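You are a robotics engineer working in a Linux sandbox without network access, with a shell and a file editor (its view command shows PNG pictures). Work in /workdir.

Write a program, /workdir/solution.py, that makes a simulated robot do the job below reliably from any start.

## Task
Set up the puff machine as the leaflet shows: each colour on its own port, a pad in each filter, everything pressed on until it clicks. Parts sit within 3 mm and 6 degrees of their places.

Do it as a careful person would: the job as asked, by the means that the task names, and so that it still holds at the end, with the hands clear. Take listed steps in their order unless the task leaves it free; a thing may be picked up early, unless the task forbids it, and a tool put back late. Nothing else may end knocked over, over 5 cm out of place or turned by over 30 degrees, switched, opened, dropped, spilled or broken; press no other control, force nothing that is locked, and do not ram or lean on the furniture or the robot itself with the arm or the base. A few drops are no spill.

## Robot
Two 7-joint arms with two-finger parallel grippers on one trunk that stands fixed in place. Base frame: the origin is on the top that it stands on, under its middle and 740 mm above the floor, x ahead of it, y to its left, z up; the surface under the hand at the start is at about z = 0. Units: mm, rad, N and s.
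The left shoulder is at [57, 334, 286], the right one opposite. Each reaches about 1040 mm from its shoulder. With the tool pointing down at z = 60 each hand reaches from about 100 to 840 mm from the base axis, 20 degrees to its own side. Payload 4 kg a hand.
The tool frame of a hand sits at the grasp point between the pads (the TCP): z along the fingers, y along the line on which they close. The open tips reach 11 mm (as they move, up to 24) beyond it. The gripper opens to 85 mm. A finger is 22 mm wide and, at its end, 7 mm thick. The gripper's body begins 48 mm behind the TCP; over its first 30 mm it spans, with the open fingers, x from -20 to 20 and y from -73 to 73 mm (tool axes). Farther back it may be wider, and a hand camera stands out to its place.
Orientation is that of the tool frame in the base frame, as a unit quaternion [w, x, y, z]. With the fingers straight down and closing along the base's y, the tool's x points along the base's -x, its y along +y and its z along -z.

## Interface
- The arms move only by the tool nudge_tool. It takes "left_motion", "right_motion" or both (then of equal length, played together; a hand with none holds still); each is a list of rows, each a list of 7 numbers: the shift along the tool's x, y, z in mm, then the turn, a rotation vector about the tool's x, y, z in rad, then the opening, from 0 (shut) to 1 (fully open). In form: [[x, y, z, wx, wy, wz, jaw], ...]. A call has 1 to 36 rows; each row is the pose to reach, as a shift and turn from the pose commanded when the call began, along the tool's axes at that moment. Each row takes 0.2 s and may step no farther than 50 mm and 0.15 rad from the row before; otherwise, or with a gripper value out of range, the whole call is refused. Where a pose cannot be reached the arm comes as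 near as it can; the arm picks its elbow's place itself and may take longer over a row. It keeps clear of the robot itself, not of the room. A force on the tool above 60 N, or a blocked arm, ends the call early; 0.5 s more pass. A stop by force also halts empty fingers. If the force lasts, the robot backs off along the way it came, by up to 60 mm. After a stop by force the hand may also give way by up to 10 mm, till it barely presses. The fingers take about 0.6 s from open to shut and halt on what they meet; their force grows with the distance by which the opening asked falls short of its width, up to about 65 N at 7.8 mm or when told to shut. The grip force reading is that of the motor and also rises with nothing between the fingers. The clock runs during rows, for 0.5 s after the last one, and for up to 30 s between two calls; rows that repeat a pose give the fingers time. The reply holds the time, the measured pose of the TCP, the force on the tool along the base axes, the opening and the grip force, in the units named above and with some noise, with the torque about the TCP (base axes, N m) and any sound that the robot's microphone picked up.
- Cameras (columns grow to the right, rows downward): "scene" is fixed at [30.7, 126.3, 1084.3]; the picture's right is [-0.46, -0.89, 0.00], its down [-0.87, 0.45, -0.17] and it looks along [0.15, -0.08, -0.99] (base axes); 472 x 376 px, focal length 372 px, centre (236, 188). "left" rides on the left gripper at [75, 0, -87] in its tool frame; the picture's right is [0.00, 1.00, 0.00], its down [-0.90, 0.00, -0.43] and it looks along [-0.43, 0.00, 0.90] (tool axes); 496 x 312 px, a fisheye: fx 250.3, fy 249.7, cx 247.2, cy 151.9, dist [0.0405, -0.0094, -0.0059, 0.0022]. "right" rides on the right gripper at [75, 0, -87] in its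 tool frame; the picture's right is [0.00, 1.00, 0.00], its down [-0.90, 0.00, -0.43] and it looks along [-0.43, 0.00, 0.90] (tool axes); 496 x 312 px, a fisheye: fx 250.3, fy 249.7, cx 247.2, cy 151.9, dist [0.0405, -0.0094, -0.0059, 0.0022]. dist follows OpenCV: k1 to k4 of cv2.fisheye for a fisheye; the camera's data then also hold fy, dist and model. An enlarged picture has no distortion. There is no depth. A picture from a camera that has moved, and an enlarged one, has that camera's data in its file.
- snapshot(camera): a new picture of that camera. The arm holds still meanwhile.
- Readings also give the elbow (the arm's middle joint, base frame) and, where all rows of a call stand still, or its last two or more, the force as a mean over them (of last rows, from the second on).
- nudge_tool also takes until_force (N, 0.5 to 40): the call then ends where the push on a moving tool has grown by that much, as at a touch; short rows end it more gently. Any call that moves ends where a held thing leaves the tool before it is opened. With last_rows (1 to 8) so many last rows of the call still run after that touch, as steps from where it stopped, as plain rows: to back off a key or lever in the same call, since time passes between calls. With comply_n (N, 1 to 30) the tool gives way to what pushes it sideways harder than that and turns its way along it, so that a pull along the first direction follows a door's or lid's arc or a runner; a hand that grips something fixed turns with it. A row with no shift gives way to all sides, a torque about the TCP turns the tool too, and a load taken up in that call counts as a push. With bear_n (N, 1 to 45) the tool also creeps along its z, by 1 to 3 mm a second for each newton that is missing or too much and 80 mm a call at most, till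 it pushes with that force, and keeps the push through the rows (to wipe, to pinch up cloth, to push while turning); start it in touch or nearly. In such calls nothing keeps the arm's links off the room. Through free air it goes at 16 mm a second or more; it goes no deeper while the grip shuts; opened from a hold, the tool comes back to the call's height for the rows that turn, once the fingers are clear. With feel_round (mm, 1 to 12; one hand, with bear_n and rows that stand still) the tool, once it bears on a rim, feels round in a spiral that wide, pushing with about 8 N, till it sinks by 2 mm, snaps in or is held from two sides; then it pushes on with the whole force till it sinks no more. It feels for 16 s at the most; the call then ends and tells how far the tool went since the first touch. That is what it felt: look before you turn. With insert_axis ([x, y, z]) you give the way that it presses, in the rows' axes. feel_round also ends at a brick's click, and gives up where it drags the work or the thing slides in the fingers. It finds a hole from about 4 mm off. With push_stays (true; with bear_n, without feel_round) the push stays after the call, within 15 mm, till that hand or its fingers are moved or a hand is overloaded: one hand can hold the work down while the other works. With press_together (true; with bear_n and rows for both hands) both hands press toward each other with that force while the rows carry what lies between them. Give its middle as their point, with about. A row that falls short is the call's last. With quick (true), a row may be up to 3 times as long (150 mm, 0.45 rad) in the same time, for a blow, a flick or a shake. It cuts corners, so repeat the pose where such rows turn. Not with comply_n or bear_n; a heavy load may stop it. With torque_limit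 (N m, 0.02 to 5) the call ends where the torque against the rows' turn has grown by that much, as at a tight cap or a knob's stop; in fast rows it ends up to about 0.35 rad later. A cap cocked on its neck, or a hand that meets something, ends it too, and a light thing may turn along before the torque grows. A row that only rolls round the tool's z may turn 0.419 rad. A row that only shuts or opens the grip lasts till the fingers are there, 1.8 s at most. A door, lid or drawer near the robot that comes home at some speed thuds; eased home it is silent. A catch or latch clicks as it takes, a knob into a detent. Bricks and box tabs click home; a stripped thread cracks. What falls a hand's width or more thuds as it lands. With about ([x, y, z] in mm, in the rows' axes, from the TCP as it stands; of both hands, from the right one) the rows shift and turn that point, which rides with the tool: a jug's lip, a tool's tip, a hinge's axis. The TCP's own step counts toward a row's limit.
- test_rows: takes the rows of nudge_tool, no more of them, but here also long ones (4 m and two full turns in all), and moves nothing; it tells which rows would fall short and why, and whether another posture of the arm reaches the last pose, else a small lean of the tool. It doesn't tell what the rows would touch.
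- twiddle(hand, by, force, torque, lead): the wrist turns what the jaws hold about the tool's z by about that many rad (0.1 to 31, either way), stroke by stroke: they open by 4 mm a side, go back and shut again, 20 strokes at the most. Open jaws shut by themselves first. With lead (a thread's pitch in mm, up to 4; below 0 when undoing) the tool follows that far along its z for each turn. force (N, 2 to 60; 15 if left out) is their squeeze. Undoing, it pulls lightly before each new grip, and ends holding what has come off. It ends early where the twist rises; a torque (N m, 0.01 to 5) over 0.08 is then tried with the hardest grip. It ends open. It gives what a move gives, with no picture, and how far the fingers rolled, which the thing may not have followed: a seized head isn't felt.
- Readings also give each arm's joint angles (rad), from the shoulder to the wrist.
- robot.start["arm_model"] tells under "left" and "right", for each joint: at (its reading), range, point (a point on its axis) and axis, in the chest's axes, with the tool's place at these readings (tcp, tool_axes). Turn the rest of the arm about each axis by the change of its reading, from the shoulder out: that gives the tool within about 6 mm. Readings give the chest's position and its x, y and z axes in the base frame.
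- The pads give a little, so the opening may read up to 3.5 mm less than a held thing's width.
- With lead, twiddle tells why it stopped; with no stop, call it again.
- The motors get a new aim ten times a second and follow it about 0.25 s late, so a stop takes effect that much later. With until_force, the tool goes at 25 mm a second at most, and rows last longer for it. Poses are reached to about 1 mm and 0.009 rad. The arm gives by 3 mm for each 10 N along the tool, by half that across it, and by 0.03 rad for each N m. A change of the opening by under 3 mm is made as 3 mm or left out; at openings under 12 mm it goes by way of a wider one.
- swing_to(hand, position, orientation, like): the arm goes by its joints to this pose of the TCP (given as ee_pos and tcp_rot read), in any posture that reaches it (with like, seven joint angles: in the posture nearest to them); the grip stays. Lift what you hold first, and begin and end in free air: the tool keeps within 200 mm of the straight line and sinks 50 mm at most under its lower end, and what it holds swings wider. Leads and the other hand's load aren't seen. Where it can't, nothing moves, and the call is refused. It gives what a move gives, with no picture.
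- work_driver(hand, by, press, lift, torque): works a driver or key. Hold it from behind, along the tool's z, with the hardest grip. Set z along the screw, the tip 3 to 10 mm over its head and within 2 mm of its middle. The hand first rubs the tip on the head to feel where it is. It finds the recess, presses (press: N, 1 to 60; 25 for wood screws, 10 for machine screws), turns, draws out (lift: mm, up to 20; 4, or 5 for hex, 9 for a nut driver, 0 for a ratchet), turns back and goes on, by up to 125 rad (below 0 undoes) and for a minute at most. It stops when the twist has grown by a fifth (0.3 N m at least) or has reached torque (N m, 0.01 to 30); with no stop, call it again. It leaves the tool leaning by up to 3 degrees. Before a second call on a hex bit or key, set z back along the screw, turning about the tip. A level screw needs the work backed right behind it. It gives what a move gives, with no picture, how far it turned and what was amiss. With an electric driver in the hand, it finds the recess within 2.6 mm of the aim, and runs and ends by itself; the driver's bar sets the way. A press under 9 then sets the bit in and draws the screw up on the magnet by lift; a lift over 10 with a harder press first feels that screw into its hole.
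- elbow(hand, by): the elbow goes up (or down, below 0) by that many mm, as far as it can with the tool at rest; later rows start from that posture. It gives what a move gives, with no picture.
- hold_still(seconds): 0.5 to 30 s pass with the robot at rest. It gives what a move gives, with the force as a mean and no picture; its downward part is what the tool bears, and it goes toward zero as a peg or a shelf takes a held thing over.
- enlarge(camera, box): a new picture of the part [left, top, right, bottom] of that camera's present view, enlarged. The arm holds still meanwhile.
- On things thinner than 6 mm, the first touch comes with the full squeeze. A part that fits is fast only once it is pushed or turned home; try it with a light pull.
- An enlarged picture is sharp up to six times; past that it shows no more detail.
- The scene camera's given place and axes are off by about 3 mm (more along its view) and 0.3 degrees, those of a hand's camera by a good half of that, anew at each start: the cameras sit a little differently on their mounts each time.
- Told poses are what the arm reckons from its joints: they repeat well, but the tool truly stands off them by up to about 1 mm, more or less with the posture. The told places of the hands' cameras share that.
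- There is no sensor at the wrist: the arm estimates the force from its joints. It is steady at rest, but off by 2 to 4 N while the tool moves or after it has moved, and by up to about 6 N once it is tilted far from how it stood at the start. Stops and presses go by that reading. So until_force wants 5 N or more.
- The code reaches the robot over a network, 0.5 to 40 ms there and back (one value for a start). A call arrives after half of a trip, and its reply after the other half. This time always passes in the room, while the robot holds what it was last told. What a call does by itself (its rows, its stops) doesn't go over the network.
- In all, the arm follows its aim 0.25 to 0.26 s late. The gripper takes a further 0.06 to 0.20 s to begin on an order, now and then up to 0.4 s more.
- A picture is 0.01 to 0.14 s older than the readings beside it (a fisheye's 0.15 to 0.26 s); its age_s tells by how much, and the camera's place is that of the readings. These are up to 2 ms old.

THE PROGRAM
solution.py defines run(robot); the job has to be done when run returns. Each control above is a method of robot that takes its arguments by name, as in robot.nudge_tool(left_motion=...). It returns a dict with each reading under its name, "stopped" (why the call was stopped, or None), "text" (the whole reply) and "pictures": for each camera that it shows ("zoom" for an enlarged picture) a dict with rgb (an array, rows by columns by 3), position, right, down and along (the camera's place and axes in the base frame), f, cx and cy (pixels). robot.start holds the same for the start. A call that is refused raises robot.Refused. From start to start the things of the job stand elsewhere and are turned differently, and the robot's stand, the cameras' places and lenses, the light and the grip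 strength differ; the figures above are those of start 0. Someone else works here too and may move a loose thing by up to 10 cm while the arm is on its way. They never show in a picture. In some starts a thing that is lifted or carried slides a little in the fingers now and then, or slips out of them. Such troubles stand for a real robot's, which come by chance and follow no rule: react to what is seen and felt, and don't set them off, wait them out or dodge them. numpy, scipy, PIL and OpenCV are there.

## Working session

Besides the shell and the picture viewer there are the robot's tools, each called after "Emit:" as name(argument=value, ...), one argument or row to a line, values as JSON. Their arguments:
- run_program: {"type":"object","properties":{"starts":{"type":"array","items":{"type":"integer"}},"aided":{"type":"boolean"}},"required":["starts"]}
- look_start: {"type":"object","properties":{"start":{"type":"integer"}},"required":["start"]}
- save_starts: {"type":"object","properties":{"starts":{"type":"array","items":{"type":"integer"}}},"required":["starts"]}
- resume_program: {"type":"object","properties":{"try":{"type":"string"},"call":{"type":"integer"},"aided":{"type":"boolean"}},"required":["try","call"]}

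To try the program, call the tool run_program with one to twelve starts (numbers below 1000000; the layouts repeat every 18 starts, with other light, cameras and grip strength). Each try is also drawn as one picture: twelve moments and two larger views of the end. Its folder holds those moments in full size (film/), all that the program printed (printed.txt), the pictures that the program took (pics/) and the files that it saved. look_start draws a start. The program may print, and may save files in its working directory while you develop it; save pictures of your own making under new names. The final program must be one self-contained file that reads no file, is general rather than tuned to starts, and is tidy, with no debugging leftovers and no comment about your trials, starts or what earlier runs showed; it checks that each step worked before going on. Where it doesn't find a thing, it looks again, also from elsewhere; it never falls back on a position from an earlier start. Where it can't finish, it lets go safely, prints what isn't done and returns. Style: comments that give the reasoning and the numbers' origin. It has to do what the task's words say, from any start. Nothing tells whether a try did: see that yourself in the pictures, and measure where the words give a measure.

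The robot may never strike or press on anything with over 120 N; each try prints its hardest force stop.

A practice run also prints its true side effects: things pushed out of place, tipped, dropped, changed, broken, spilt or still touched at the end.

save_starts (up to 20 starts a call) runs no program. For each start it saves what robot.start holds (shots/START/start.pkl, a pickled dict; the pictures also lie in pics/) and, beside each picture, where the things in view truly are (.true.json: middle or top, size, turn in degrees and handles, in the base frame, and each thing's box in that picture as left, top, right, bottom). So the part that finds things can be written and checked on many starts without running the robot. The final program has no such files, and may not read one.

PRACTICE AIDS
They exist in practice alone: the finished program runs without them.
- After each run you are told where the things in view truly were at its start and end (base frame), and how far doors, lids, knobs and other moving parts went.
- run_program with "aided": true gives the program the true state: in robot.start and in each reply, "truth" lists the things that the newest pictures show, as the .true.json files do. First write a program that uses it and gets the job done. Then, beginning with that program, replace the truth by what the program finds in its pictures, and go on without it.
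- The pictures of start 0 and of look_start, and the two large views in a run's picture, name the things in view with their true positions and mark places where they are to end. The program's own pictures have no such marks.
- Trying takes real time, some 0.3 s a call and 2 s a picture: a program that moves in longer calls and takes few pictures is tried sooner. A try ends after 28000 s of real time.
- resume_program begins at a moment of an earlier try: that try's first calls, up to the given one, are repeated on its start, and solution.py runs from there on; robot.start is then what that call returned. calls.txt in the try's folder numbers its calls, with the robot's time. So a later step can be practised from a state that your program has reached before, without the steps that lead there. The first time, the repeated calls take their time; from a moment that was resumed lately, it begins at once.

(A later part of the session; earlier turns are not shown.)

```bash
cd /workdir; cat src/j_grips.py; cat src/d_arm.py
```

```text
# ---------------------------------------------------------------- planning grips

@dataclasses.dataclass
class Grip:
    """How a kind of part is held and where it ends. Heights on the part count from its foot."""
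    width: float        # across the wall that the pads bear on
    wall: tuple         # from and to which height that wall runs
    lowest: tuple       # how far down the fingers may reach and still clear the socket
    opening: float      # asked of the fingers: shut, but for the soft pad and the rubber seal
    gap: float          # what the fingers then read
    seat: float         # the foot's height over the table once it is fitted
    entry: float        # how far above that it meets its socket


GRIPS = {"cup": Grip(50, (13.6, 23.2), (9, 12.5, 5), 0, 49.5, 44.3, 12),
         "pad": Grip(40, (1, 13), (6.6,), 36, 40, 68, 5),
         "cover": Grip(52.5, (0, 17), (3,), 0, 52, 68.3, 5),
         "seal": Grip(19, (9, 25), (10.3,), 14, 16.5, 88.3, 9),
         "e-cigarette": Grip(9.4, (30, 104), (70,), 0, 9.5, 99.3, 14),
         "flow tube": Grip(21.8, (82, 92), (74,), 0, 21.5, 44.3, 12)}
# Tilts (degrees) at which a part may be left on the table, with their costs. Discs fall flat from
# under 60; from the side they can be fitted, too, so that is the way round for one on its head.
PARKING = {"cup": {0: 0, 35: 1, 55: 2, 90: 4}, "pad": {0: 0, 25: 1, 50: 2},
           "cover": {0: 0, 25: 1, 50: 2, 90: 4, 148: 14}, "seal": {90: 0, 75: 2, 60: 4, 115: 4},
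           "e-cigarette": {90: 0, 75: 2, 60: 4}, "flow tube": {90: 0, 75: 2, 60: 4}}
HOVER = 85.0        # from this far above, the camera sees past the fingers and what they hold


@dataclasses.dataclass
class Hold:
    """A part in the tool frame, with width, opening and gap as in a Grip."""
    part: Thing
    width: float
    opening: float
    gap: float
    cost: float = 0.0
    fitting: bool = True        # else it is only good for moving the part


def wall_holds(kind, colour, wall, lowests):
    """Across a stretch of its wall, the tool at all slants from along its axis to square to it."""
    grip, found = GRIPS[kind], {}
    tip, wall = tip_reach(grip.gap), np.arange(*wall, 0.25)
    body = Space(gripper(round(grip.gap))[1][4:])
    for degrees, lowest, headroom in itertools.product(range(-90, 91, 15), lowests, (None, 1.3, 6)):
        sin, cos = np.sin(np.radians(degrees)), np.cos(np.radians(degrees))
        axis, onward = np.array([sin, 0, -cos]), np.copysign(1, sin) * np.array([cos, 0, sin])
        # How far the tips' middle goes past the axis: on a lying part their corner stays off the table.
        past = np.arange(min(grip.width / 2 - headroom - 11 * cos, 14) if headroom and degrees else 14, -12, -0.5)
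        feet = tip * EZ - np.outer(past, onward) - (lowest + 11 * abs(sin)) * axis
        x, _, z = np.moveaxis(feet[:, None] + np.outer(wall, axis), -1, 0)
        # The length of wall on the 22 by 37 mm pads; near their edges it counts for less.
        contact = 0.25 * (np.clip(np.minimum(tip - z, 11 - np.abs(x)) / 4, 0, 1) * (tip - z < 37)).sum(axis=1)
        k = np.argmax(np.minimum(contact, 15) - 0.01 * np.abs(x.mean(axis=1)))
        part = Thing(kind, colour, feet[k], axis)
        if contact[k] > 2 and body.distance(skin(part.solids(), 5), 5).min() > 2:
            cost = 10 / min(contact[k], 15) + (degrees / 60) ** 2 + 0.3 * lowests.index(lowest) + 0.4 * (degrees != 0)
            cost += 2 * (degrees < -45)     # the camera would be too low to see into the socket
            # Slanted the other way, a long part would point at the camera and could not be measured.
            fitting = kind not in RODS or -60 <= degrees <= 0
            found[degrees, lowest, round(past[k])] = Hold(part, grip.width, grip.opening, grip.gap, cost, fitting)
    return list(found.values())


def pinches(kind, colour):
    """From above on a part that lies on its side: by its ends or, the small seal, askew."""
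    grip, found = GRIPS[kind], []
    ways = [(EY, 0), (-EY, 0)]
    if kind == "seal":
        ways += [(about_y(lean) @ level(k * np.pi / 8), 1 + abs(lean))
                 for k in range(16) if k % 4 for lean in (0, -0.4, 0.4)]
    for (axis, cost), aside, depth in itertools.product(ways, (0, -6, 6), (0.8, 0.5, 0.27)):
        part, depth = Thing(kind, colour, np.zeros(3), axis), depth * grip.width / 2
        across = np.vstack(part.hulls(part.shape.drums))[:, 1]
        width = np.ptp(across)
        part.foot = (aside, -across.min() - width / 2, tip_reach(width) - depth) - part.middle * (1, 0, 1)
        found.append(Hold(part, width, max(width - 1.2 * (grip.width - grip.opening), 0), width - grip.width + grip.gap,
                          2.5 + cost + abs(aside) / 6 + 8 / depth, False))
    return found


@functools.lru_cache(maxsize=None)
def holds(kind, colour):
    """All ways to hold a part, best first."""
    grip, length = GRIPS[kind], SHAPES[kind].length
    found = wall_holds(kind, colour, grip.wall, grip.lowest)
    # A part may have fallen on its head, or lie so that the usual place to hold it isn't free.
    low, high = length - grip.wall[1], length - grip.wall[0]
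    for hold in wall_holds(kind, colour, (low, high), list(np.arange(max(low - 3, 2), high - 5, 33))):
        upended = hold.part.turned(-hold.part.axis)
        found.append(dataclasses.replace(hold, part=upended, cost=hold.cost + 1, fitting=False))
    if kind not in RODS:
        found += pinches(kind, colour)
    return sorted(found, key=lambda hold: hold.cost)


@dataclasses.dataclass
class Stance:
    """A hand's pose for taking or leaving a part, with the opening that there is room for."""
    cost: float
    hand: Hand
    hold: Hold
    position: np.ndarray
    axes: np.ndarray
    opening: float

    def raised(self, height):
        """On the way in and out: as near to upright as the fingers' planes allow."""
        return self.position + height * unit(EZ - self.axes[2, 1] * self.axes[:, 1]), self.axes


class Planner(Survey):
    """Chooses hand, hold and turn so that there is room both where a part lies and where it goes."""

    def seat(self, kind, port):
        """The part as it will sit over the port of that colour."""
        return Thing(kind, own_colour(kind, port), np.r_[self.stacks[port][0].foot[:2], GRIPS[kind].seat])

    def stance(self, space, hand, hold, thing, most=np.inf, inertia=0.0):
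        """The best turn about the thing's axis for a hold, or None if all cost more than most."""
        axes = frame_of(thing.axis) @ about_z(np.arange(72) * np.pi / 36) @ frame_of(hold.part.axis).T
        positions = thing.foot - axes @ hold.part.foot
        ups = unit(EZ - axes[:, 2, 1:2] * axes[:, :, 1])
        angles, costs = hand.joints(positions, axes)
        lean, roll = np.arccos(np.clip(-axes[:, 2, 2], -1, 1)), np.abs(axes[:, 2, 1])
        costs = (costs + 0.5 * hand.joints(positions + HOVER * ups, axes)[1] + (lean / 1.1) ** 2 + 2 * roll
                 + inertia * np.abs(angles - hand.joints(*hand.pose)[0]).max(axis=1))
        for failed in self.failed_stances:
            alike = np.minimum(np.abs(axes[:, :, 1] @ failed.axes[:, 1]), axes[:, :, 2] @ failed.axes[:, 2])
            near = np.linalg.norm(positions - failed.position, axis=1) < 35
            costs += near * (2 * (alike > 0.95) + (failed.hand is hand))
        tips = positions[:, 2] + (axes[:, 2] @ gripper_skin(round(hold.gap))[0].T).min(axis=1)
        costs[(tips < 0.5) | (roll > 0.7)] = np.inf
        best = None
        for k in np.argsort(costs):
            if costs[k] >= most:
                break
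            shut = costs[k] + self.crowding(space, hand, angles[k], hold.gap) / 2
            for room, penalty in ((16, 0), (10, 0.7), (6, 2), (3.5, 5)):
                if shut + penalty >= most:
                    break
                cost = shut + penalty + self.crowding(space, hand, angles[k], hold.width + room) / 2
                if cost < most and roll[k] > 0.05:      # a slanted way in is not clear by itself
                    higher = hand.joints(positions[k] + 25 * ups[k], axes[k])[0]
                    cost += self.crowding(space, hand, higher, hold.width + room) / 2
                if cost < most:
                    most, best = cost, Stance(cost, hand, hold, positions[k], axes[k], hold.width + room)
        return best

    def buried(self, thing, without):
        """Whether another loose part lies on or over this one."""
        own, points = Space(thing.solids()), skin(thing.solids(), 5)
        for other in self.loose:
            if other not in (thing, *without) and apart(other.middle, thing.middle) < 100:
                space = Space(other.solids())
                now, *lifted = (space.distance(points + rise * EZ, 5).min() for rise in (0, 6, 12, 20))
                under_it = np.linspace(other.middle, other.middle * (1, 1, 0), 20)
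                if min(lifted) < min(now - 1, -2) or (
                        other.middle[2] > thing.middle[2] and own.distance(under_it, 5).min() < 0):
                    return True
        return False

    def plan(self, thing, port=None, without=(), hands=None):
        """The stance for taking the thing, or None, so that it can then be fitted over that port
        or, with no port, be left on a bare spot."""
        if self.buried(thing, without):
            return None
        best, most, without = None, np.inf, [thing, *without]
        goals = [(0, self.seat(thing.kind, port))] if port else self.parking_places(thing, 1, 4)
        # The holds are made to clear the stack that the part goes on.
        spaces = {hand: (self.obstacles(hand, without), self.obstacles(hand, without + self.stacks.get(port, [])))
                  for hand in hands or self.hands}
        for hold, hand in itertools.product(holds(thing.kind, thing.colour), spaces):
            if hold.cost >= most:
                break
            if port and not hold.fitting:
                continue
            taking = self.stance(spaces[hand][0], hand, hold, thing, most - hold.cost, inertia=0.25)
            for penalty, goal in goals if taking else ():
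                so_far = hold.cost + taking.cost + penalty
                leaving = self.stance(spaces[hand][1], hand, hold, goal, most - so_far) if so_far < most else None
                if leaving:
                    most = so_far + leaving.cost
                    best = dataclasses.replace(taking, cost=most)
        return best

    def pushing_stance(self, thing, way):
        """Shut fingers just over the table behind a part, with room to go that way; or None."""
        ahead, points = unit(way), skin(thing.solids(), 3)
        side, rear = np.cross(EZ, ahead), min(thing.ends, key=lambda end: end @ ahead)
        if any(apart(rear - 12 * ahead, spot) < 25 for spot in self.failed_pushes):
            return None
        best, most = None, np.inf
        for hand in self.hands:
            space = self.obstacles(hand, [thing])
            for lean, pitch, aside, sign in itertools.product((0, 0.18, -0.18, 0.4, -0.4), (0, 0.4, -0.4),
                                                              (0, 4, -4, 8, -8), (1, -1)):
                # The back of a finger does the pushing: the hand is narrowest across that.
                axes = turn(lean * ahead + pitch * side) @ np.column_stack([sign * side, sign * ahead, -EZ])
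                fingers = gripper_skin(0)[0] @ axes.T
                position = np.r_[(rear + aside * side)[:2], thing.middle[2]]
                position += axes[:, 2] * (1.5 - position[2] - fingers[:, 2].min()) / axes[2, 2]
                fingers = fingers[(position + fingers)[:, 2] < points[:, 2].max() + 5]
                position += ahead * ((points @ ahead).min() - 4 - ((position + fingers) @ ahead).max())
                caught = Space(moved(gripper(0)[0], position + 14 * ahead, axes)).distance(points, 5).min() < -2
                angles, costs = hand.joints(np.linspace(position, position + way, 6), np.tile(axes, (6, 1, 1)))
                cost = so_far = costs.max() + 3 * np.hypot(lean, pitch) + abs(aside) / 5 if caught else np.inf
                for each in angles:
                    if cost < most:
                        cost = max(cost, so_far + self.crowding(space, hand, each, 0))
                if cost < most:
                    most, best = cost, Stance(cost, hand, None, position, axes, 0)
        return best

    def plan_push(self, thing):
        """The shortest push over the table to where a part can be taken: (stance, way), or None."""
        points, others = skin(thing.solids(), 4), Space(ROBOT_BASE + self.solids([thing]))
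        wall = min(self.fixtures, key=lambda fixture: Space(fixture.solids()).distance(points, 100).min())
        grazing = min(others.distance(points, 5).min(), 2) - 1
        directions = [level(wall.place[2] + k * np.pi / 12) for k in range(24 * (thing.bottom < 5))]
        if thing.kind in RODS:      # pushed any other way than lengthwise, it would only swivel
            directions = [direction for direction in directions if abs(direction @ thing.axis) > 0.95]
        for length in (35, 70, 110, 160, 220):
            options = []
            for direction in directions:
                path = np.linspace(0, length, length // 5)[:, None] * direction
                if self.outdoors(thing.middle + path[-1], 60) == 0 and all(
                        others.distance(points + step, 5).min() > grazing for step in path):
                    options.append((self.pushing_stance(thing, path[-1]), path[-1]))
            options = sorted((option for option in options if option[0]), key=lambda option: option[0].cost)
            for stance, way in options:
                # With 12 mm to spare, since it may stray from the line.
                if all(self.plan(thing.put(thing.foot + way - short * unit(way), thing.axis), None, [thing])
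                       for short in (12, 0)):
                    return stance, way
            directions = [unit(way) for _, way in options]
        return None

    def parking_places(self, part, spots, headings):
        """Poses in which the part may be left on so many bare spots, each with a cost."""
        places = []
        for spot, (tilt, penalty) in itertools.product(self.free_spots()[:spots], PARKING[part.kind].items()):
            for heading in np.arange(headings if tilt else 1) * 2 * np.pi / headings:
                axis = np.cos(np.radians(tilt)) * EZ + np.sin(np.radians(tilt)) * level(heading)
                foot = (spot - axis * part.shape.length / 2) * (1, 1, 0) - part.shape.lowest(axis) * EZ
                places.append((penalty, part.put(foot, axis)))
        return places

    def free_spots(self):
        """Bare places on the table, the roomiest and nearest to the middle first."""
        points = table_grid(25).reshape(-1, 3)
        points = points[(self.outdoors(points, 70) == 0) & (points[:, 0] > 150)]
        room = Space(ROBOT_BASE + self.solids()).distance(points + 15 * EZ, 130)
        costs = -room + 0.15 * np.linalg.norm(points - (430, 0, 0), axis=1)
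        spots = []
        for k in np.argsort(costs):
            if room[k] > 45 and all(apart(points[k], spot) > 70 for spot in spots):
                spots.append(points[k])
        return spots[:8]


# ---------------------------------------------------------------- the arms

DOWN = np.diag([-1.0, 1, -1])
UPPER_ARM, FOREARM, WRIST = 420.8, 314.4, 309.5     # link lengths out of robot.start["arm_model"]
JOINT_LIMITS = np.array([3.05, 2.2, 3.05, 2.53, 3.05, 2.04, 3.05])    # from the same
FULL_GAP = 85.0
CAMERA = np.array([75.0, 0, -87])                   # in the tool frame; columns: right, down, along
CAMERA_AXES = np.column_stack([EY, (-0.902, 0, -0.432), (-0.432, 0, 0.902)])


def about_z(angles):
    return turn(np.multiply.outer(angles, EZ))


def about_y(angles):
    return turn(np.multiply.outer(angles, EY))


class Hand:
    """One arm with its gripper and camera. A pose is a TCP position with the tool's axes.

    The joints turn about z, y, z, y, z, y, z. Postures are planned with the elbow upright over
    the line from shoulder to wrist (third joint at zero).
    """

    def __init__(self, robot, readings, side):
        self.robot, self.readings, self.side = robot, readings, side
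        self.outward = 1 if side == "left" else -1
        self.shoulder = np.array([60, 330 * self.outward, 285.8])
        self.signs = np.array([-1, 1, 1, 1, 1, 1, 1] if side == "left" else [1, 1, -1, 1, -1, 1, -1])
        self.opening = FULL_GAP
        self.camera_error = np.zeros(6)     # shift and turn of the camera from its told place
        self.colour_cast = np.ones(3)
        self.bias = np.zeros(3)             # by which it reckons the ports to be off their records
        self.load = None                    # the held thing, in the tool frame
        self.hold = None                    # how it was meant to be held
        self.snapped = False

    def reading(self, name):
        return np.array(self.readings[f"{self.side}_{name}"], float)

    @property
    def pose(self):
        w, x, y, z = self.reading("tcp_rot")
        return self.reading("ee_pos"), Rotation.from_quat([x, y, z, w]).as_matrix()

    @property
    def gap(self):
        return float(self.reading("finger_gap"))

    @property
    def angles(self):
        return self.reading("joint angles") * self.signs

    @property
    def filled(self):
        """Whether the fingers have something as wide as the hold between them."""
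        least = max(self.hold.opening + 0.5, self.hold.gap - 4.5)
        return least < self.gap < self.hold.width + 2.5 and self.reading("grip_force") > 3

    def joints(self, positions, axes):
        """Joint angles for poses, and a cost that is infinite out of reach and grows near limits."""
        wrist = positions - WRIST * axes[..., 2] - self.shoulder
        span = np.linalg.norm(wrist, axis=-1)
        bend = np.arccos(np.clip((span ** 2 - UPPER_ARM ** 2 - FOREARM ** 2) / (2 * UPPER_ARM * FOREARM), -1, 1))
        heading = np.arctan2(wrist[..., 1], wrist[..., 0])
        lift = (np.arccos(wrist[..., 2] / span)
                - np.arctan2(FOREARM * np.sin(bend), UPPER_ARM + FOREARM * np.cos(bend)))
        rest = np.swapaxes(about_z(heading) @ about_y(lift + bend), -1, -2) @ axes * (-1, -1, 1)
        angles = np.stack([heading, lift, 0 * lift, bend, np.arctan2(rest[..., 1, 2], rest[..., 0, 2]),
                           np.arccos(np.clip(rest[..., 2, 2], -1, 1)),
                           np.arctan2(rest[..., 2, 1], -rest[..., 2, 0])], axis=-1)
        # Inside the joints' ranges, and away from a stretched elbow or a straight wrist.
        low = np.array([-2.2, -1.0, -1, 0.35, -2.0, 0.4, -2.9])
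        high = np.array([2.2, 1.9, 1, 2.47, 2.0, 1.98, 2.9])
        room = np.minimum(angles - low, high - angles)
        across = np.maximum(-self.outward * (wrist + self.shoulder)[..., 1] - 150, 0)    # into the other arm's room
        cost = (np.maximum(1 - room / 0.3, 0) ** 2).sum(axis=-1) + (across / 80) ** 2
        return angles, np.where(room.min(axis=-1) < 0, np.inf, cost)

    def forward(self, angles):
        """Elbow, wrist, TCP and tool axes at the given joint angles."""
        t = np.moveaxis(angles, -1, 0)
        axes = about_z(t[0]) @ about_y(t[1])
        elbow = self.shoulder + UPPER_ARM * axes[..., 2]
        axes = axes @ about_z(t[2]) @ about_y(t[3])
        wrist = elbow + FOREARM * axes[..., 2]
        axes = axes @ about_z(t[4]) @ about_y(t[5]) @ about_z(t[6]) * (-1, -1, 1)
        return elbow, wrist, wrist + WRIST * axes[..., 2], axes

    def drift(self, poses):
        """The joint angles that the arm will truly have at each of the poses in turn.

        It turns its joints as little as it can, so a roll of the tool makes the elbow creep round.
        """
        angles = self.angles
        for position, axes in poses:
            for _ in range(3):
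                _, _, positions, frames = self.forward(np.vstack([angles + 1e-5 * np.eye(7), angles]))
                twists = Rotation.from_matrix(np.vstack([frames[:7], [axes]]) @ frames[7].T).as_rotvec()
                moves = np.column_stack([np.vstack([positions[:7], position]) - positions[7], 300 * twists])
                angles = angles + np.linalg.lstsq(moves[:7].T / 1e-5, moves[7], rcond=1e-3)[0]
            yield angles

    def solids(self, angles=None):
        """The room that arm and gripper take up, now or at the given joint angles."""
        elbow, wrist, position, axes = self.forward(self.angles if angles is None else angles)
        fingers, body = gripper(round(self.gap))
        return moved(fingers + body, position, axes) + [
            rod(self.shoulder, elbow, 60), rod(elbow, wrist, 55),
            drum(48, -WRIST - 50, -180, position, axes), drum(65, -65, 65, elbow)]

    def solids_in_own_view(self):
        """Fingers and knuckles; the rest of the hand is behind its camera."""
        fingers, body = gripper(round(self.gap))
        return moved(fingers + body[:6], *self.pose)

    def call(self, control, **arguments):
        """Uses a control of the robot, keeps its readings and listens for a part snapping home."""
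        try:
            reply = getattr(self.robot, control)(**arguments)
        except self.robot.Refused as refusal:
            raise Trouble(f"{control} was refused: {refusal}") from refusal
        self.readings.update({name: value for name, value in reply.items() if name != "pictures"})
        heard = " ".join(line for line in reply["text"].splitlines() if line.startswith("heard"))
        self.snapped |= "snap" in heard or "click" in heard
        return reply

    def follow(self, poses, stride=45.0, **options):
        """Moves through the poses on straight stretches. Returns why it was stopped, or None."""
        steps, (position, axes) = [], self.pose
        for next_position, next_axes in poses:
            twist = Rotation.from_matrix(axes.T @ next_axes).as_rotvec()
            count = int(np.ceil(max(np.linalg.norm(next_position - position) / stride,
                                    np.linalg.norm(twist) / 0.12, 1e-6)))
            steps += [(position + (next_position - position) * k / count, axes @ turn(twist * k / count))
                      for k in range(1, count + 1)]
            position, axes = next_position, next_axes
        while steps:
            # Rows count from the measured pose, so each call also takes out the last one's error.
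            position, axes = self.pose
            rows = []
            while steps and len(rows) < 36:
                row = np.r_[axes.T @ (steps[0][0] - position), Rotation.from_matrix(axes.T @ steps[0][1]).as_rotvec()]
                step = row - (rows[-1] if rows else 0)
                excess = max(np.linalg.norm(step[:3]) / 49.5, np.linalg.norm(step[3:]) / 0.148)
                if rows and excess > 1:
                    break
                if excess > 4:
                    return "fell short"
                rows.append(row - step * (1 - 1 / excess) if excess > 1 else row)
                if excess <= 1:
                    steps.pop(0)
            motion = [[*map(float, row), self.opening / FULL_GAP] for row in rows]
            stopped = self.call("nudge_tool", **{f"{self.side}_motion": motion}, **options)["stopped"]
            if stopped:
                return stopped
            if steps and np.linalg.norm(self.pose[0] - position - axes @ rows[-1][:3]) > 30:
                return "fell short"
        return None

    def arc(self, start, end):
        """Poses from one set of joint angles to another with all joints turning evenly."""
        _, _, positions, axes = self.forward(np.linspace(start, end, 200))
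        twists = Rotation.from_matrix(np.swapaxes(axes[:-1], 1, 2) @ axes[1:]).magnitude()
        rows = np.r_[0, np.cumsum(np.maximum(np.linalg.norm(np.diff(positions, axis=0), axis=1) / 43, twists / 0.115))]
        shares = np.interp(np.linspace(0, rows[-1], int(rows[-1]) + 2), rows, np.linspace(0, 1, 200))
        return start + shares[1:, None] * (end - start)

    def go(self, position, axes, **options):
        return self.follow([(position, axes)], **options)

    def shift(self, way, **options):
        position, axes = self.pose
        return self.go(position + way, axes, **options)

    def set_opening(self, opening):
        self.opening = float(np.clip(opening, 0, FULL_GAP))
        self.call("nudge_tool", **{f"{self.side}_motion": [[0, 0, 0, 0, 0, 0, self.opening / FULL_GAP]]})

    def swing(self, position, axes):
        """Goes by the joints into the planned posture. Tells whether it did."""
        x, y, z, w = Rotation.from_matrix(axes).as_quat()
        like = self.joints(position, axes)[0] * self.signs
        try:
            return not self.call("swing_to", hand=self.side, position=position.tolist(),
                                 orientation=[float(w), float(x), float(y), float(z)], like=like.tolist())["stopped"]
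        except Trouble:
            return False
```

```bash
cd /workdir; cat src/a_head.py src/b_shapes.py; ls runs/031_start9001; cat dev/montage.py; head -c 1500 runs/031_start9001/calls.txt
```

```text
"""Sets up the puff machine as its leaflet shows.

The leaflet's steps: a filter cup on each coloured port, a pad in each cup, a cover on each
cup, a seal in each cover, an e-cigarette in each seal, and the flow tube on the white port.

Every part is a body of revolution, so its pose is a foot point and an axis (pointing up once
it is fitted), and its turn about that axis is free. The program surveys the table with the
hand cameras, calibrates them on the machine's ports, and then for each part: fits its model
to enlarged pictures, plans a grip that is clear of everything both on the table and on the
machine, measures the part in the fingers together with its socket, presses it on until it
snaps and looks at the result. Units: mm, rad, N; base frame unless said otherwise.
"""
import contextlib
import dataclasses
import functools
import itertools

import cv2
import numpy as np
from scipy import ndimage
from scipy.spatial.transform import Rotation

EX, EY, EZ = np.eye(3)


class Trouble(Exception):
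    """A step did not work; the text says what was seen or felt."""


class Lost(Trouble):
    """A part was looked for all over the table in vain."""


# A picture that shows too little may also leave a computation without a result.
FAULTS = (Trouble, ValueError, cv2.error)


def unit(v):
    v = np.asarray(v, float)
    return v / np.maximum(np.linalg.norm(v, axis=-1, keepdims=True), 1e-9)


def turn(vector):
    return Rotation.from_rotvec(vector).as_matrix()


def level(azimuth):
    return np.array([np.cos(azimuth), np.sin(azimuth), 0.0])


def angle(a, b):
    return float(np.arccos(np.clip(unit(a) @ unit(b), -1, 1)))


def apart(a, b):
    """Distance of two points as seen from above."""
    return float(np.hypot(a[0] - b[0], a[1] - b[1]))


def frame_of(axis):
    """A rotation whose z is the axis and whose y is level."""
    y = np.cross(EZ, axis)
    y = unit(y) if np.linalg.norm(y) > 1e-6 else EY
    return np.column_stack([np.cross(y, axis), y, axis])


def shortest_turn(a, b):
    """The smallest rotation that takes direction a to direction b."""
    about = np.cross(a, b)
    about = unit(about) if np.linalg.norm(about) > 1e-6 else frame_of(a)[:, 1]
    return turn(about * angle(a, b))


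# ---------------------------------------------------------------- what the things look like

class Shape:
    """A body of revolution.

    outline: (radius, height) corners from the axis at the foot round to the axis at the top.
    marks: those rings that show as clear edges inside the silhouette.
    drums: (radius, from, to) cylinders that enclose it, for clearances.
    painted: the cylinders that show its colour, if not all do.
    """
    CELL = 0.1

    def __init__(self, outline, marks, drums, painted=None):
        self.outline, self.drums, self.painted = np.array(outline, float), drums, painted or drums
        self.radius, self.length = self.outline.max(axis=0)
        self.solid = np.zeros((int(self.length / self.CELL) + 4, int(self.radius / self.CELL) + 3), np.uint8)
        cv2.fillPoly(self.solid, [np.round(self.outline / self.CELL + (0, 1)).astype(np.int32)], 1)
        rings = sorted({ring for ring in outline if ring[0] > 0} | set(marks))
        points = []
        for r, h in rings:
            count = int(20 + 2.2 * r)
            points += [(r, h, 2 * np.pi * (k + 0.5) / count, (r, h) in marks) for k in range(count)]
        self.rings = np.array(points)
        # Outer walls show as straight edges where the view grazes them.
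        self.walls = np.array([(r0, h) for (r0, h0), (r1, h1) in zip(outline, outline[1:])
                               if r0 == r1 > 0 and h1 - h0 > 3 for h in np.arange(h0 + 1, h1 - 0.5, 1.5)])

    def contains(self, points):
        column = (np.hypot(points[..., 0], points[..., 1]) / self.CELL + 0.5).astype(int)
        row = (points[..., 2] / self.CELL + 1.5).astype(int)
        return self.solid[np.clip(row, 0, len(self.solid) - 1), np.minimum(column, self.solid.shape[1] - 1)] > 0

    def edges(self, eye):
        """Edges seen from the eye (all in the shape's own frame).

        Gives their points, their directions across edge and view (outward on the silhouette),
        and which of them lie on the silhouette.
        """
        r, h, around, marked = self.rings.T
        points = np.column_stack([r * np.cos(around), r * np.sin(around), h])
        along = np.column_stack([-np.sin(around), np.cos(around), 0 * h])
        r, h = self.walls.T
        off_axis = np.hypot(eye[0], eye[1])
        r, h = r[r < off_axis - 3], h[r < off_axis - 3]
        for side in (-1, 1):
            around = np.arctan2(eye[1], eye[0]) + side * np.arccos(r / off_axis)
            points = np.vstack([points, np.column_stack([r * np.cos(around), r * np.sin(around), h])])
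            along = np.vstack([along, np.tile(EZ, (len(r), 1))])
            marked = np.r_[marked, np.ones(len(r))]
        to_eye = unit(eye - points)
        across = unit(np.cross(along, to_eye))
        steps = np.r_[0:2:0.4, 2:12:1.0, 12:60:2.5]
        front, behind = [], []
        for side in (-0.25, 0.25):
            beside = (points + side * across)[:, None]
            front.append(self.contains(beside + steps[2:, None] * to_eye[:, None]).any(axis=1))
            behind.append(self.contains(beside - steps[:, None] * to_eye[:, None]).any(axis=1))
        free = [~(f | b) for f, b in zip(front, behind)]
        outer = free[0] != free[1]
        keep = outer | ((marked > 0) & ~(front[0] & front[1]))
        across[free[0]] *= -1
        return points[keep], across[keep], outer[keep]

    def lowest(self, axis):
        """Height of its lowest point over the foot when it points along the axis."""
        return float((self.outline[:, 1] * axis[2] - self.outline[:, 0] * np.hypot(*axis[:2])).min())


# All measured on calibrated, enlarged pictures and checked against the finger gap.
SHAPES = {
    "cup": Shape([(0, 0), (5.3, 0), (5.9, 0.6), (5.9, 12), (23.3, 12), (24.95, 13.6), (24.95, 23.2), (22.5, 23.2),
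                  (22.5, 28.1), (21.4, 29), (20.1, 29), (20.1, 23.9), (0, 23.9)],
                 [(20.1, 29), (3, 23.9), (22.5, 26.2), (5.3, 0)], [(6, 0, 12), (25, 12, 23), (22.5, 23, 29)]),
    "pad": Shape([(0, 0), (19.2, 0), (19.95, 0.7), (19.95, 12.8), (19, 14), (0, 14)],
                 [(17.5, 14), (17.5, 0)], [(20, 0, 14)], painted=[(17.5, 13.9, 14)]),
    "cover": Shape([(0, 14), (22.9, 14), (22.9, 0), (26.15, 0), (26.15, 17), (24.3, 19), (10.5, 19),
                    (10.5, 28.3), (9.9, 29), (7.3, 29), (6.3, 27.8), (6.3, 19), (0, 19)],
                   [(6.3, 27.8), (10.5, 28.3), (22.9, 0)], [(26.4, 0, 19), (10.6, 19, 29)]),
    "seal": Shape([(0, 0), (5.2, 0), (5.9, 0.75), (5.9, 9), (9.42, 9), (9.42, 24.4), (8.75, 25), (5.5, 25),
                   (4.45, 24), (4.45, 11), (0, 11)],
                  [(4.45, 24)], [(6, 0, 9), (9.5, 9, 25)]),
    "e-cigarette": Shape([(0, 0), (4, 0), (4.7, 0.7), (4.7, 103.3), (4, 104), (0, 104)],
                         [(4.7, 30), (4.7, 101)], [(4.7, 0, 104)], painted=[(4.7, 30, 101)]),
    "flow tube": Shape([(0, 0), (5.3, 0), (5.9, 0.6), (5.9, 12), (10.87, 12), (10.87, 22), (10.05, 22), (10.05, 82),
                        (10.87, 82), (10.87, 91), (10, 92), (0, 92)],
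                       [(10, 92), (10.87, 82), (10.05, 22)], [(6, 0, 12), (11, 12, 92)], painted=[(7, 22, 82)]),
    "port": Shape([(0, 0), (15.9, 0), (15.9, 13), (14.9, 14), (7.35, 14), (6.15, 12.8), (6.15, 2), (0, 2)],
                  [(6.15, 12.8)], [(16, 0, 14)]),
}
calls.txt
film
film.png
pics
printed.txt
solution.py
# montage.py RUN cols size name...: the named pictures of a run side by side
import sys,cv2,numpy as np,glob
run,cols,size=sys.argv[1],int(sys.argv[2]),int(sys.argv[3]); T=[]
for n in sys.argv[4:]:
    f=glob.glob(f'/workdir/runs/{run}/pics/{int(n):03d}_*.png')[0]; im=cv2.imread(f); s=size/max(im.shape[:2]); im=cv2.resize(im,None,fx=s,fy=s,interpolation=cv2.INTER_AREA)
    t=np.zeros((size,size,3),np.uint8); t[:im.shape[0],:im.shape[1]]=im; cv2.putText(t,n,(3,14),0,.5,(0,255,255),1); T.append(t)
T+=[0*T[0]]*(-len(T)%cols); cv2.imwrite('/tmp/a.png',np.vstack([np.hstack(T[i:i+cols]) for i in range(0,len(T),cols)]))
1 1.2 s nudge_tool
2 2.0 s nudge_tool
3 7.3 s swing_to
4 9.4 s nudge_tool
5 12.4 s swing_to
6 14.5 s nudge_tool
7 15.7 s swing_to
8 16.6 s nudge_tool
9 19.5 s nudge_tool
10 20.5 s hold_still
11 20.6 s snapshot
12 24.0 s nudge_tool
13 25.0 s hold_still
14 25.1 s snapshot
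15 28.4 s nudge_tool
16 29.5 s hold_still
17 29.5 s snapshot
18 32.9 s nudge_tool
19 33.9 s hold_still
20 34.0 s snapshot
21 39.6 s nudge_tool
22 41.3 s swing_to
23 43.0 s nudge_tool
24 44.0 s swing_to
25 45.6 s nudge_tool
26 46.6 s swing_to
27 47.5 s nudge_tool
28 50.5 s nudge_tool
29 51.5 s hold_still
30 51.5 s snapshot
31 54.9 s nudge_tool
32 55.9 s hold_still
33 56.0 s snapshot
34 59.4 s nudge_tool
35 60.4 s hold_still
36 60.4 s snapshot
37 63.8 s nudge_tool
38 64.9 s hold_still
39 64.9 s snapshot
40 80.9 s nudge_tool
41 83.2 s swing_to
42 85.1 s nudge_tool
43 86.1 s hold_still
44 86.2 s enlarge
45 87.8 s nudge_tool
46 88.9 s hold_still
47 88.9 s enlarge
48 91.5 s nudge_tool
49 92.5 s hold_still
50 92.6 s enlarge
51 96.0 s nudge_tool
52 97.0 s hold_still
53 97.0 s enlarge
54 98.8 s nudge_tool
55 99.8 s hold_still
56 99.8 s enlarge
57 102.4 s nudge_tool
58 105.4 s swing_to
59 106.4 s hold_still
60 106.4 s enlarge
61 108.3 s hold_still
62 108.4 s snapshot
63 114.2 s nudge_tool
64 117.6 s swing_to
65 123.9 s nudge_tool
66 127.4 s swing_to
67 128.5 s hold_still
68 128.5 s enlarge
69 130.1 s nudge_tool
70 131.1 s hold_still
71 131.1 s enlarge
72 133.7 s nudge_tool
73 134.8 s hold_still
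74 134.8 s enlarge
75 138
```

```bash
cd /workdir; ls runs/031_start9001/pics | grep png | tr '\n' ' '; cat src/i_survey.py
```

```text
000_left.png 000_right.png 000_scene.png 014_left.png 018_left.png 021_left.png 025_left.png 038_right.png 041_right.png 045_right.png 049_right.png 056_zoom.png 059_zoom.png 063_zoom.png 067_zoom.png 070_zoom.png 075_zoom.png 078_right.png 086_zoom.png 090_zoom.png 093_zoom.png 098_zoom.png 101_zoom.png 105_zoom.png 107_left.png 111_zoom.png 117_zoom.png 122_zoom.png 126_zoom.png 130_zoom.png 135_zoom.png 140_zoom.png 144_zoom.png 151_zoom.png 161_zoom.png 180_zoom.png 187_zoom.png 197_zoom.png 214_zoom.png 222_zoom.png 232_zoom.png 240_zoom.png 245_zoom.png 260_zoom.png 279_zoom.png 288_zoom.png 297_zoom.png 304_zoom.png 314_zoom.png 326_zoom.png 333_zoom.png 342_zoom.png 353_zoom.png 359_zoom.png 368_zoom.png 390_zoom.png 394_zoom.png 408_right.png 411_zoom.png 419_zoom.png 429_zoom.png 441_left.png 444_zoom.png 449_zoom.png 466_zoom.png 476_zoom.png 485_zoom.png 518_zoom.png 522_zoom.png 526_zoom.png 530_zoom.png 534_left.png 537_zoom.png 540_zoom.png 544_zoom.png 552_zoom.png 560_zoom.png 577_zoom.png 588_zoom.png 600_zoom.png 609_zoom.png 627_zoom.png 632_zoom.png 636_zoom.png 645_zoom.png 659_zoom.png 663_zoom.png 

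# ---------------------------------------------------------------- learning what is where

# The leaflet's steps in its order: the kind and the colour of the port that it goes over.
STEPS = [(kind, colour) for kind in ("cup", "pad", "cover", "seal", "e-cigarette") for colour in ("red", "green")]
STEPS.append(("flow tube", "white"))


def own_colour(kind, port_colour):
    return {"pad": "white", "flow tube": "glass"}.get(kind, port_colour)


class Survey(Scene):
    """Finds the fixtures and the parts, and finds again what has been moved or dropped."""

    def start_up(self):
        """Both hands straight up over the tallest thing (the leaflet, 265 mm), then to rest."""
        for hand in self.hands:
            position, axes = hand.pose
            hand.go(np.r_[position[:2], max(position[2], 385)], axes)
        for hand in sorted(self.hands, key=lambda hand: -hand.outward * hand.pose[0][1]):
            # A hand starts at its roll joint's limit, at either end of the range.
            position, axes = hand.pose
            roll = hand.angles[6]
            axes = axes @ about_z(-np.sign(roll) * max(abs(roll) - 1.6, 0))
            if not hand.swing(position, axes):
                hand.go(position, axes)
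            self.travel(hand, *hand.forward(self.rests[hand])[2:], make_room=False)

    def panorama(self, hand, station):
        """Four snapshots all round from one place; the camera slants, so they cover the table."""
        heading = np.arctan2(*(station - hand.shoulder)[1::-1])
        poses = [about_z(heading + (k + 0.5) * np.pi / 2) @ DOWN for k in range(4)]
        roll = hand.joints(*hand.pose)[0][6]
        views = []
        for axes in sorted(poses, key=lambda axes: -np.sign(roll) * hand.joints(station, axes)[0][6]):
            self.travel(hand, station, axes)
            views.append(self.snapshot(hand))
        return views

    @staticmethod
    def balance(hand, views):
        """Most of what the camera sees is the grey table, which gives its colour cast."""
        points = table_grid(10)[25:70, 50:130].copy()
        pixels = np.vstack([view.sample(view.picture["rgb"], points)[view.sample(view.free, points) > 0.99]
                            for view in views]) + 1.0
        hand.colour_cast = np.median(pixels / pixels.mean(axis=1, keepdims=True), axis=0)
        for view in views:
            view.balance(hand.colour_cast)

    def find_fixtures(self):
        """Returns the snapshots that it took."""
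        views, found = [], None
        for x, y in ((400, 170), (520, 60), (280, 100)):
            for hand in self.hands:
                views += self.panorama(hand, np.array([x, y * hand.outward, 400.0]))
                self.balance(hand, [view for view in views if view.hand is hand])
            found = find_machine(views)
            if found is None:
                continue
            machine, ports = found
            leaflet = find_leaflet(views, machine)
            self.fixtures = [machine] + ([leaflet] if leaflet else [])
            self.fixtures += find_blocks(views, self.fixtures)
            self.stacks = {colour: [Thing("port", colour, foot)] for colour, foot in ports.items()}
            if len(self.fixtures) == 4:
                break
        if not self.fixtures:
            raise Trouble("the machine was not found")
        self.table_axes = self.fixtures[0].axes[:, :2]
        known = np.vstack([fixture.corners() for fixture in self.fixtures] + [380 * EY, -380 * EY, 520 * EX])
        self.indoors = np.vstack([self.indoors, find_table(views, self.fixtures, known)])
        return views

    def calibrate_cameras(self, views):
        """Also places the ports exactly, and the machine's body by them."""
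        machine, ports = self.fixtures[0], [stack[0] for stack in self.stacks.values()]
        tops = np.array([port.at(14) for port in ports])
        found = {}
        for hand in self.hands[::-1]:
            space, poses = self.obstacles(hand), []
            # High enough to pass over e-cigarettes in the blocks, which aren't placed yet.
            for distance, rolls in ((235, (1, 4, 7, 10)), (370, (2, 8))):
                positions, axes, angles, costs = self.vantages(hand, tops.mean(axis=0), distance)
                for roll in rolls:
                    tried = {k: costs[k] + abs(k % 12 - roll) + self.crowding(space, hand, angles[k], FULL_GAP, False)
                             for k in range(len(costs))
                             if abs(k % 12 - roll) <= 1 and costs[k] < np.inf and positions[k][2] > 140}
                    k = min(tried, key=tried.get, default=None)
                    if k is not None and tried[k] < np.inf:
                        poses.append((angles[k][6], positions[k], axes[k]))
            if len(poses) < 3:
                continue
            close, side = [], np.sign(hand.joints(*hand.pose)[0][6])
            for _, position, axes in sorted(poses, key=lambda pose: -side * pose[0]):
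                self.travel(hand, position, axes)
                close.append(self.close_up(hand, tops, 26))
            found[hand] = np.array([port.foot for port in calibrate(hand, close, ports)])
            views.append(self.snapshot(hand))
        if not found:
            raise Trouble("no hand gets over the machine")
        feet = np.mean(list(found.values()), axis=0)
        for port, foot in zip(ports, feet):
            port.foot = foot
        for hand, own in found.items():
            hand.bias = (own - feet).mean(axis=0)
        for view in views:
            view.correct(view.hand.camera_error)
        # The ports stand on the body's middle line, the outer ones 35 mm from its ends.
        first, *_, last = sorted((port.foot for port in ports), key=lambda foot: foot @ machine.axes[:, 0])
        machine = Fixture("machine", [*(first + last)[:2] / 2, np.arctan2(*(last - first)[1::-1])])
        machine.size[0] = apart(first, last) / 2 + 35.5
        self.fixtures[0] = machine
        pale = [np.log(view.rgb.min(axis=2) + 4) for view in views]
        self.fixtures = [Fixture("block", settle_outline(views, pale, old.place, block_outline, (3, 2, 2), 0.3)[0])
                         if old.kind == "block" else old for old in self.fixtures]

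    def undone(self):
        return [(kind, port) for kind, port in STEPS if all(thing.kind != kind for thing in self.stacks.get(port, []))]

    def missing(self, colour):
        """The kinds of this colour of which not all are known."""
        held = [hand.load for hand in self.hands if hand.load]
        return [kind for kind in KINDS[colour] if (2 if kind == "pad" else 1) > sum(
            (thing.kind, thing.colour) == (kind, colour) for thing in self.things() + held)]

    def note(self, thing):
        """Takes a part in; a record of it at another place is out of date then."""
        same = [old for old in self.loose if (old.kind, old.colour) == (thing.kind, thing.colour)]
        if thing.kind not in self.missing(thing.colour):
            if not same:
                return
            self.loose.remove(min(same, key=lambda old: apart(old.middle, thing.middle)))
        self.loose.append(thing)
        self.indoors = np.vstack([self.indoors, thing.middle - thing.shape.radius, thing.middle + thing.shape.radius])

    def in_block(self, thing):
        return thing.kind in RODS and thing.tilt < 0.1 and thing.bottom < 24 and any(
            fixture.kind == "block" and fixture.carries(thing.foot) for fixture in self.fixtures)

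    def resting_poses(self, thing, view, without):
        """Ways in which a part may rest about where it is seen, each with a bonus on its quality.

        Of poses that match about as well, the plainer one is to win: flat on a top, then leaning.
        """
        others = [other for other in self.things() if other not in without]
        blockers = Space(view.robot_solids + self.solids(without))

        def unpropped(pose):
            return blockers.distance(skin(pose.solids(), 5), 5).min() > 3

        if thing.bottom > 4:
            afloat = polish(thing, view, blockers)
            yield -0.1 * unpropped(afloat), afloat
        for floor in floors_under(thing.middle, view, others, self.fixtures):
            if thing.bottom - floor > 15 or (floor - thing.bottom > 15 and floor > 0):
                continue
            leaning = polish(fit(thing.lowered(floor, view), view, blockers, floor=floor), view, blockers, floor)
            stable = min(abs(np.degrees(leaning.tilt) - tilt) for tilt in RESTS[thing.kind]) < 6
            yield 0.04 if stable or not unpropped(leaning) else -0.06, leaning
            if abs(leaning.axis[2]) > 0.8:
                flat = leaning.turned(EZ * leaning.axis[2]).lowered(floor, view)
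                yield 0.12, fit(flat, view, blockers, wobble=1e-4, floor=floor)
            if abs(leaning.axis[2]) < 0.25:
                foot, top = view.at_height(view.project(leaning.ends), floor + thing.shape.radius)
                lying = thing.put((foot + top - thing.shape.length * unit(top - foot)) / 2, top - foot)
                yield 0.12, fit(lying, view, blockers, floor=floor, square_to=EZ)

    def rested(self, thing, view, without=()):
        """The size in one picture gives the height to some 3 mm; what it rests on gives it exactly."""
        options = [(bonus + plain, pose)
                   for bonus, start in ways_up(thing, view, Space(view.robot_solids + self.solids(without)))
                   for plain, pose in self.resting_poses(start, view, without)]
        # No part lies inside a pad; what seems to, lies on it.
        pads = [Space(other.solids()) for other in self.things() if other.kind == "pad" and other not in without]
        best = max(options, key=lambda pair: pair[0] + pair[1].quality - 0.3 * any(
            pad.distance(skin(pair[1].solids(), 3), 5).min() < -2.5 for pad in pads))[1]
        return best.turned(-best.axis) if best.kind == "pad" and best.axis[2] < 0 else best     # its faces are alike

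    def unexplained(self, view, spot, colour, radius):
        """Where the picture shows the colour near the spot apart from the known things, the largest first."""
        seen = sorted(blobs(view, colour, self.things(), self.fixtures), key=lambda blob: -blob[1])
        return [point for point, area in seen if apart(point, spot) < radius + np.sqrt(area) / 2]

    def take_in(self, view, spot, colour, radius):
        """Recognises the short parts of the colour that the picture shows near the spot."""
        tried = []
        for _ in range(4 * (colour != "glass")):
            near = [point for point in self.unexplained(view, spot, colour, radius)
                    if all(apart(point, before) > 4 for before in tried)]
            if not near:
                break
            tried.append(near[0])
            thing = recognise(view, near[0], colour, self.things(), self.fixtures)
            if thing and view.frames(thing.middle, 10):
                self.note(self.rested(thing, view))

    def sort_out(self, view):
        """Of parts that lie on each other, each was placed without knowing what hides or bears it.
        So those in view are recognised again in turn, twice over."""
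        for _ in range(2):
            short = sorted((thing for thing in self.loose if thing.kind not in RODS and view.frames(thing.middle, 30)),
                           key=lambda thing: thing.shape.radius)
            piled = {thing for narrow, wide in itertools.combinations(short, 2) for thing in (narrow, wide)
                     if apart(narrow.middle, wide.middle) < wide.shape.radius + 8}
            for thing in short:
                if thing in piled and thing in self.loose:
                    count = len(self.loose)
                    self.loose.remove(thing)
                    self.take_in(view, thing.middle, thing.colour, 35)
                    if len(self.loose) < count:
                        self.loose.append(thing)

    def take_in_all(self, view, spot, radius):
        """Brings the records of the short parts near the spot up to date. White may be mere sheen,
        so it counts only while a pad is missing."""
        for colour in KINDS:
            if colour in PAINTS or self.missing(colour):
                self.take_in(view, spot, colour, radius)
        self.sort_out(view)

    def take_in_rod(self, view, spot, colour, radius):
        """Places a missing slender part that the picture, just taken, may show near the spot.
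        One picture hardly tells its slope toward the camera, so it is looked at from three sides."""
        kinds, near = set(self.missing(colour)) & set(RODS), self.unexplained(view, spot, colour, radius)
        if not kinds or not near:
            return
        kind, sight = kinds.pop(), np.array([view.at_height(view.project(near[0]), height) for height in (5, 100)])
        views = [self.close_up(view.hand, sight, 65)]
        for _ in range(2):
            hand = self.approach(sight.mean(axis=0), 290, [each.eye for each in views] * 2, [view.hand])
            views.append(self.close_up(hand, sight, 65))
        thing = triangulate(kind, colour, views, near[0], self.things(), self.fixtures)
        if thing:
            floors = [0] + [fixture.top for fixture in self.fixtures if fixture.carries(thing.middle)]
            floor = RODS[kind] if self.in_block(thing) else min(floors, key=lambda floor: abs(thing.bottom - floor))
            self.note(thing.lowered(floor if abs(thing.bottom - floor) < 4 else None, view))

    def look_at_block(self, block, unlike=()):
        """Finds what stands in its holes; returns where the camera was."""
        holes = block.origin + np.outer(BLOCK_HOLES, block.axes[:, 0])
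        # From its side, so that the things in it don't hide each other.
        ends = [block.origin + 300 * EZ + side * 140 * block.axes[:, 0] for side in (-1, 1)]
        hand = self.approach(block.origin + 50 * EZ, 330, [*ends, *unlike])
        view = self.close_up(hand, np.vstack([holes + 24 * EZ, holes + 108 * EZ]), 22)
        for colour in KINDS:
            for kind in set(self.missing(colour)) & set(RODS):
                blockers = Space(view.robot_solids + self.solids())
                tried = [fit(Thing(kind, colour, hole + RODS[kind] * EZ), view, blockers, (4, 2.5, 1.5, 1, 0.8),
                             loose=(3, 3, 0.1), wobble=0.01) for hole in holes]
                painted = [thing for thing in tried if thing.quality > 0.4 and (colour not in PAINTS or np.median(tint(
                    view.sample(view.rgb, np.linspace(thing.at(35), thing.at(85), 9)[None]), colour)) > 0.15)]
                if painted:
                    self.note(max(painted, key=lambda thing: thing.quality))
        return view.eye

    def follow_up(self, views, colours, visited):
        """Goes to look closely at what the snapshots show of missing parts."""
        for colour in colours:
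            while self.missing(colour):
                seen = [blob for view in views for blob in blobs(view, colour, self.things(), self.fixtures)]
                points = np.array([point for point, _ in seen])
                options = []
                for point, area in seen:
                    eyes = [eye for old, old_colour, eye in visited if old_colour == colour and apart(old, point) < 25]
                    # A part lies still in all views; ghosts of tall or far things don't.
                    votes = min((np.linalg.norm(points - point, axis=1) < 15).sum(), 3)
                    reach = min(apart(point, hand.shoulder) for hand in self.hands)
                    if len(eyes) < 2 and reach < 1000 and point[0] > 0 and self.outdoors(point) < 200:
                        unlike_pad = abs(np.log(area / 950)) if colour == "white" else -np.log(area) / 8
                        options.append((3 * len(eyes) - votes + unlike_pad + self.outdoors(point) / 100, point, eyes))
                if not options or sum(old_colour == colour for _, old_colour, _ in visited) > 14:
                    break
                _, point, eyes = min(options, key=lambda option: option[0])
                visited.append((point, colour, point + 300 * EZ))
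                try:
                    hand = self.approach(point, 290, eyes)
                except Trouble:
                    continue
                view = self.close_up(hand, point, 72)
                visited[-1] = (point, colour, view.eye)
                self.take_in_all(view, point, 45)
                with contextlib.suppress(Trouble):
                    self.take_in_rod(view, point, colour, 70)

    def survey(self):
        """Takes stock of everything on the table before anything is touched."""
        self.start_up()
        views = self.find_fixtures()
        self.choose_rests()
        self.calibrate_cameras(views)
        for block in self.fixtures:
            if block.kind == "block":
                self.look_at_block(block)
        self.follow_up(views, KINDS, [])
        self.choose_rests()

    def follow_block(self, block):
        """Looks where the block stands now, in case someone has moved it; returns its record."""
        view = self.snapshot(self.approach(block.origin, 400))
        others = [fixture for fixture in self.fixtures if fixture is not block]
        for seen in find_blocks([view], others):
            if 6 < apart(seen.origin, block.origin) < 130 and view.frames(seen.corners() + seen.top * EZ).all():
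                self.loose = [thing for thing in self.loose if not block.carries(thing.foot)]
                self.fixtures = others + [seen]
                return seen
        return block

    def look_at_stack(self, port, rod_colour=None):
        """Checks that what lies loose in its cup is still there, and finds what has fallen onto it."""
        stack = self.stacks[port]
        top = stack[-1].at(stack[-1].shape.length)
        view = self.close_up(self.approach(top, 230), top, 70)
        if stack[-1].kind == "pad" and colour_share(stack[-1], view, Space(view.robot_solids)) < 0.2:
            self.last_seen["pad"] = stack.pop().middle
        spot = view.at_height(view.project(top), 14)
        self.take_in_all(view, spot, 60)
        if rod_colour:
            self.take_in_rod(view, spot, rod_colour, 70)

    def search(self, kind, colour, near=None):
        """Looks for a missing part: where it was last, then in the blocks, then all over the table."""
        machine, visited, eyes = self.fixtures[0], [], []

        def look_round(spot):
            view = self.snapshot(self.approach(spot, 400, eyes[-1:]))
            eyes.append(view.eye)
            self.follow_up([view], [colour], visited)

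        def look_in(block):
            block = self.follow_block(block)
            eye = self.look_at_block(block)
            if kind in self.missing(colour):
                self.look_at_block(block, [eye])

        def look_on(port):
            self.look_at_stack(port, colour)

        blocks = [block for block in self.fixtures if block.kind == "block" and kind in RODS]
        looks = [(look_in, block) for block in blocks]
        if near is not None:
            first = [look for look in looks if look[1].carries(near)]
            first += [(look_on, port) for port, stack in self.stacks.items() if apart(stack[0].foot, near) < 40]
            looks = first + [(look_round, near * (1, 1, 0))] * 2 + [look for look in looks if look not in first]
        looks += [(look_round, machine.origin + machine.axes @ (x, y, 0))
                  for x in (0, -280, 280, -520, 520) for y in (-130, 130)]
        looks += [(look_on, port) for port in self.stacks]
        for look, where in looks:
            if kind in self.missing(colour):
                with contextlib.suppress(Trouble):      # what one place doesn't show, the next may
                    look(where)
```

```bash
cd /workdir; wc -l runs/031_start9001/calls.txt; tail -3 runs/031_start9001/calls.txt; grep -cE "enlarge|snapshot" runs/031_start9001/calls.txt; python dev/montage.py 031_start9001 6 300 353 359 368 390 394 408 411 419 429 441 444 449 466 476 485 518 522 526 530 534 537 540 544 552 560 577 588 600 609 627 632 636 645 659 663
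```

```text
607 runs/031_start9001/calls.txt
605 1202.2 s nudge_tool
606 1203.2 s hold_still
607 1203.3 s enlarge
84
```

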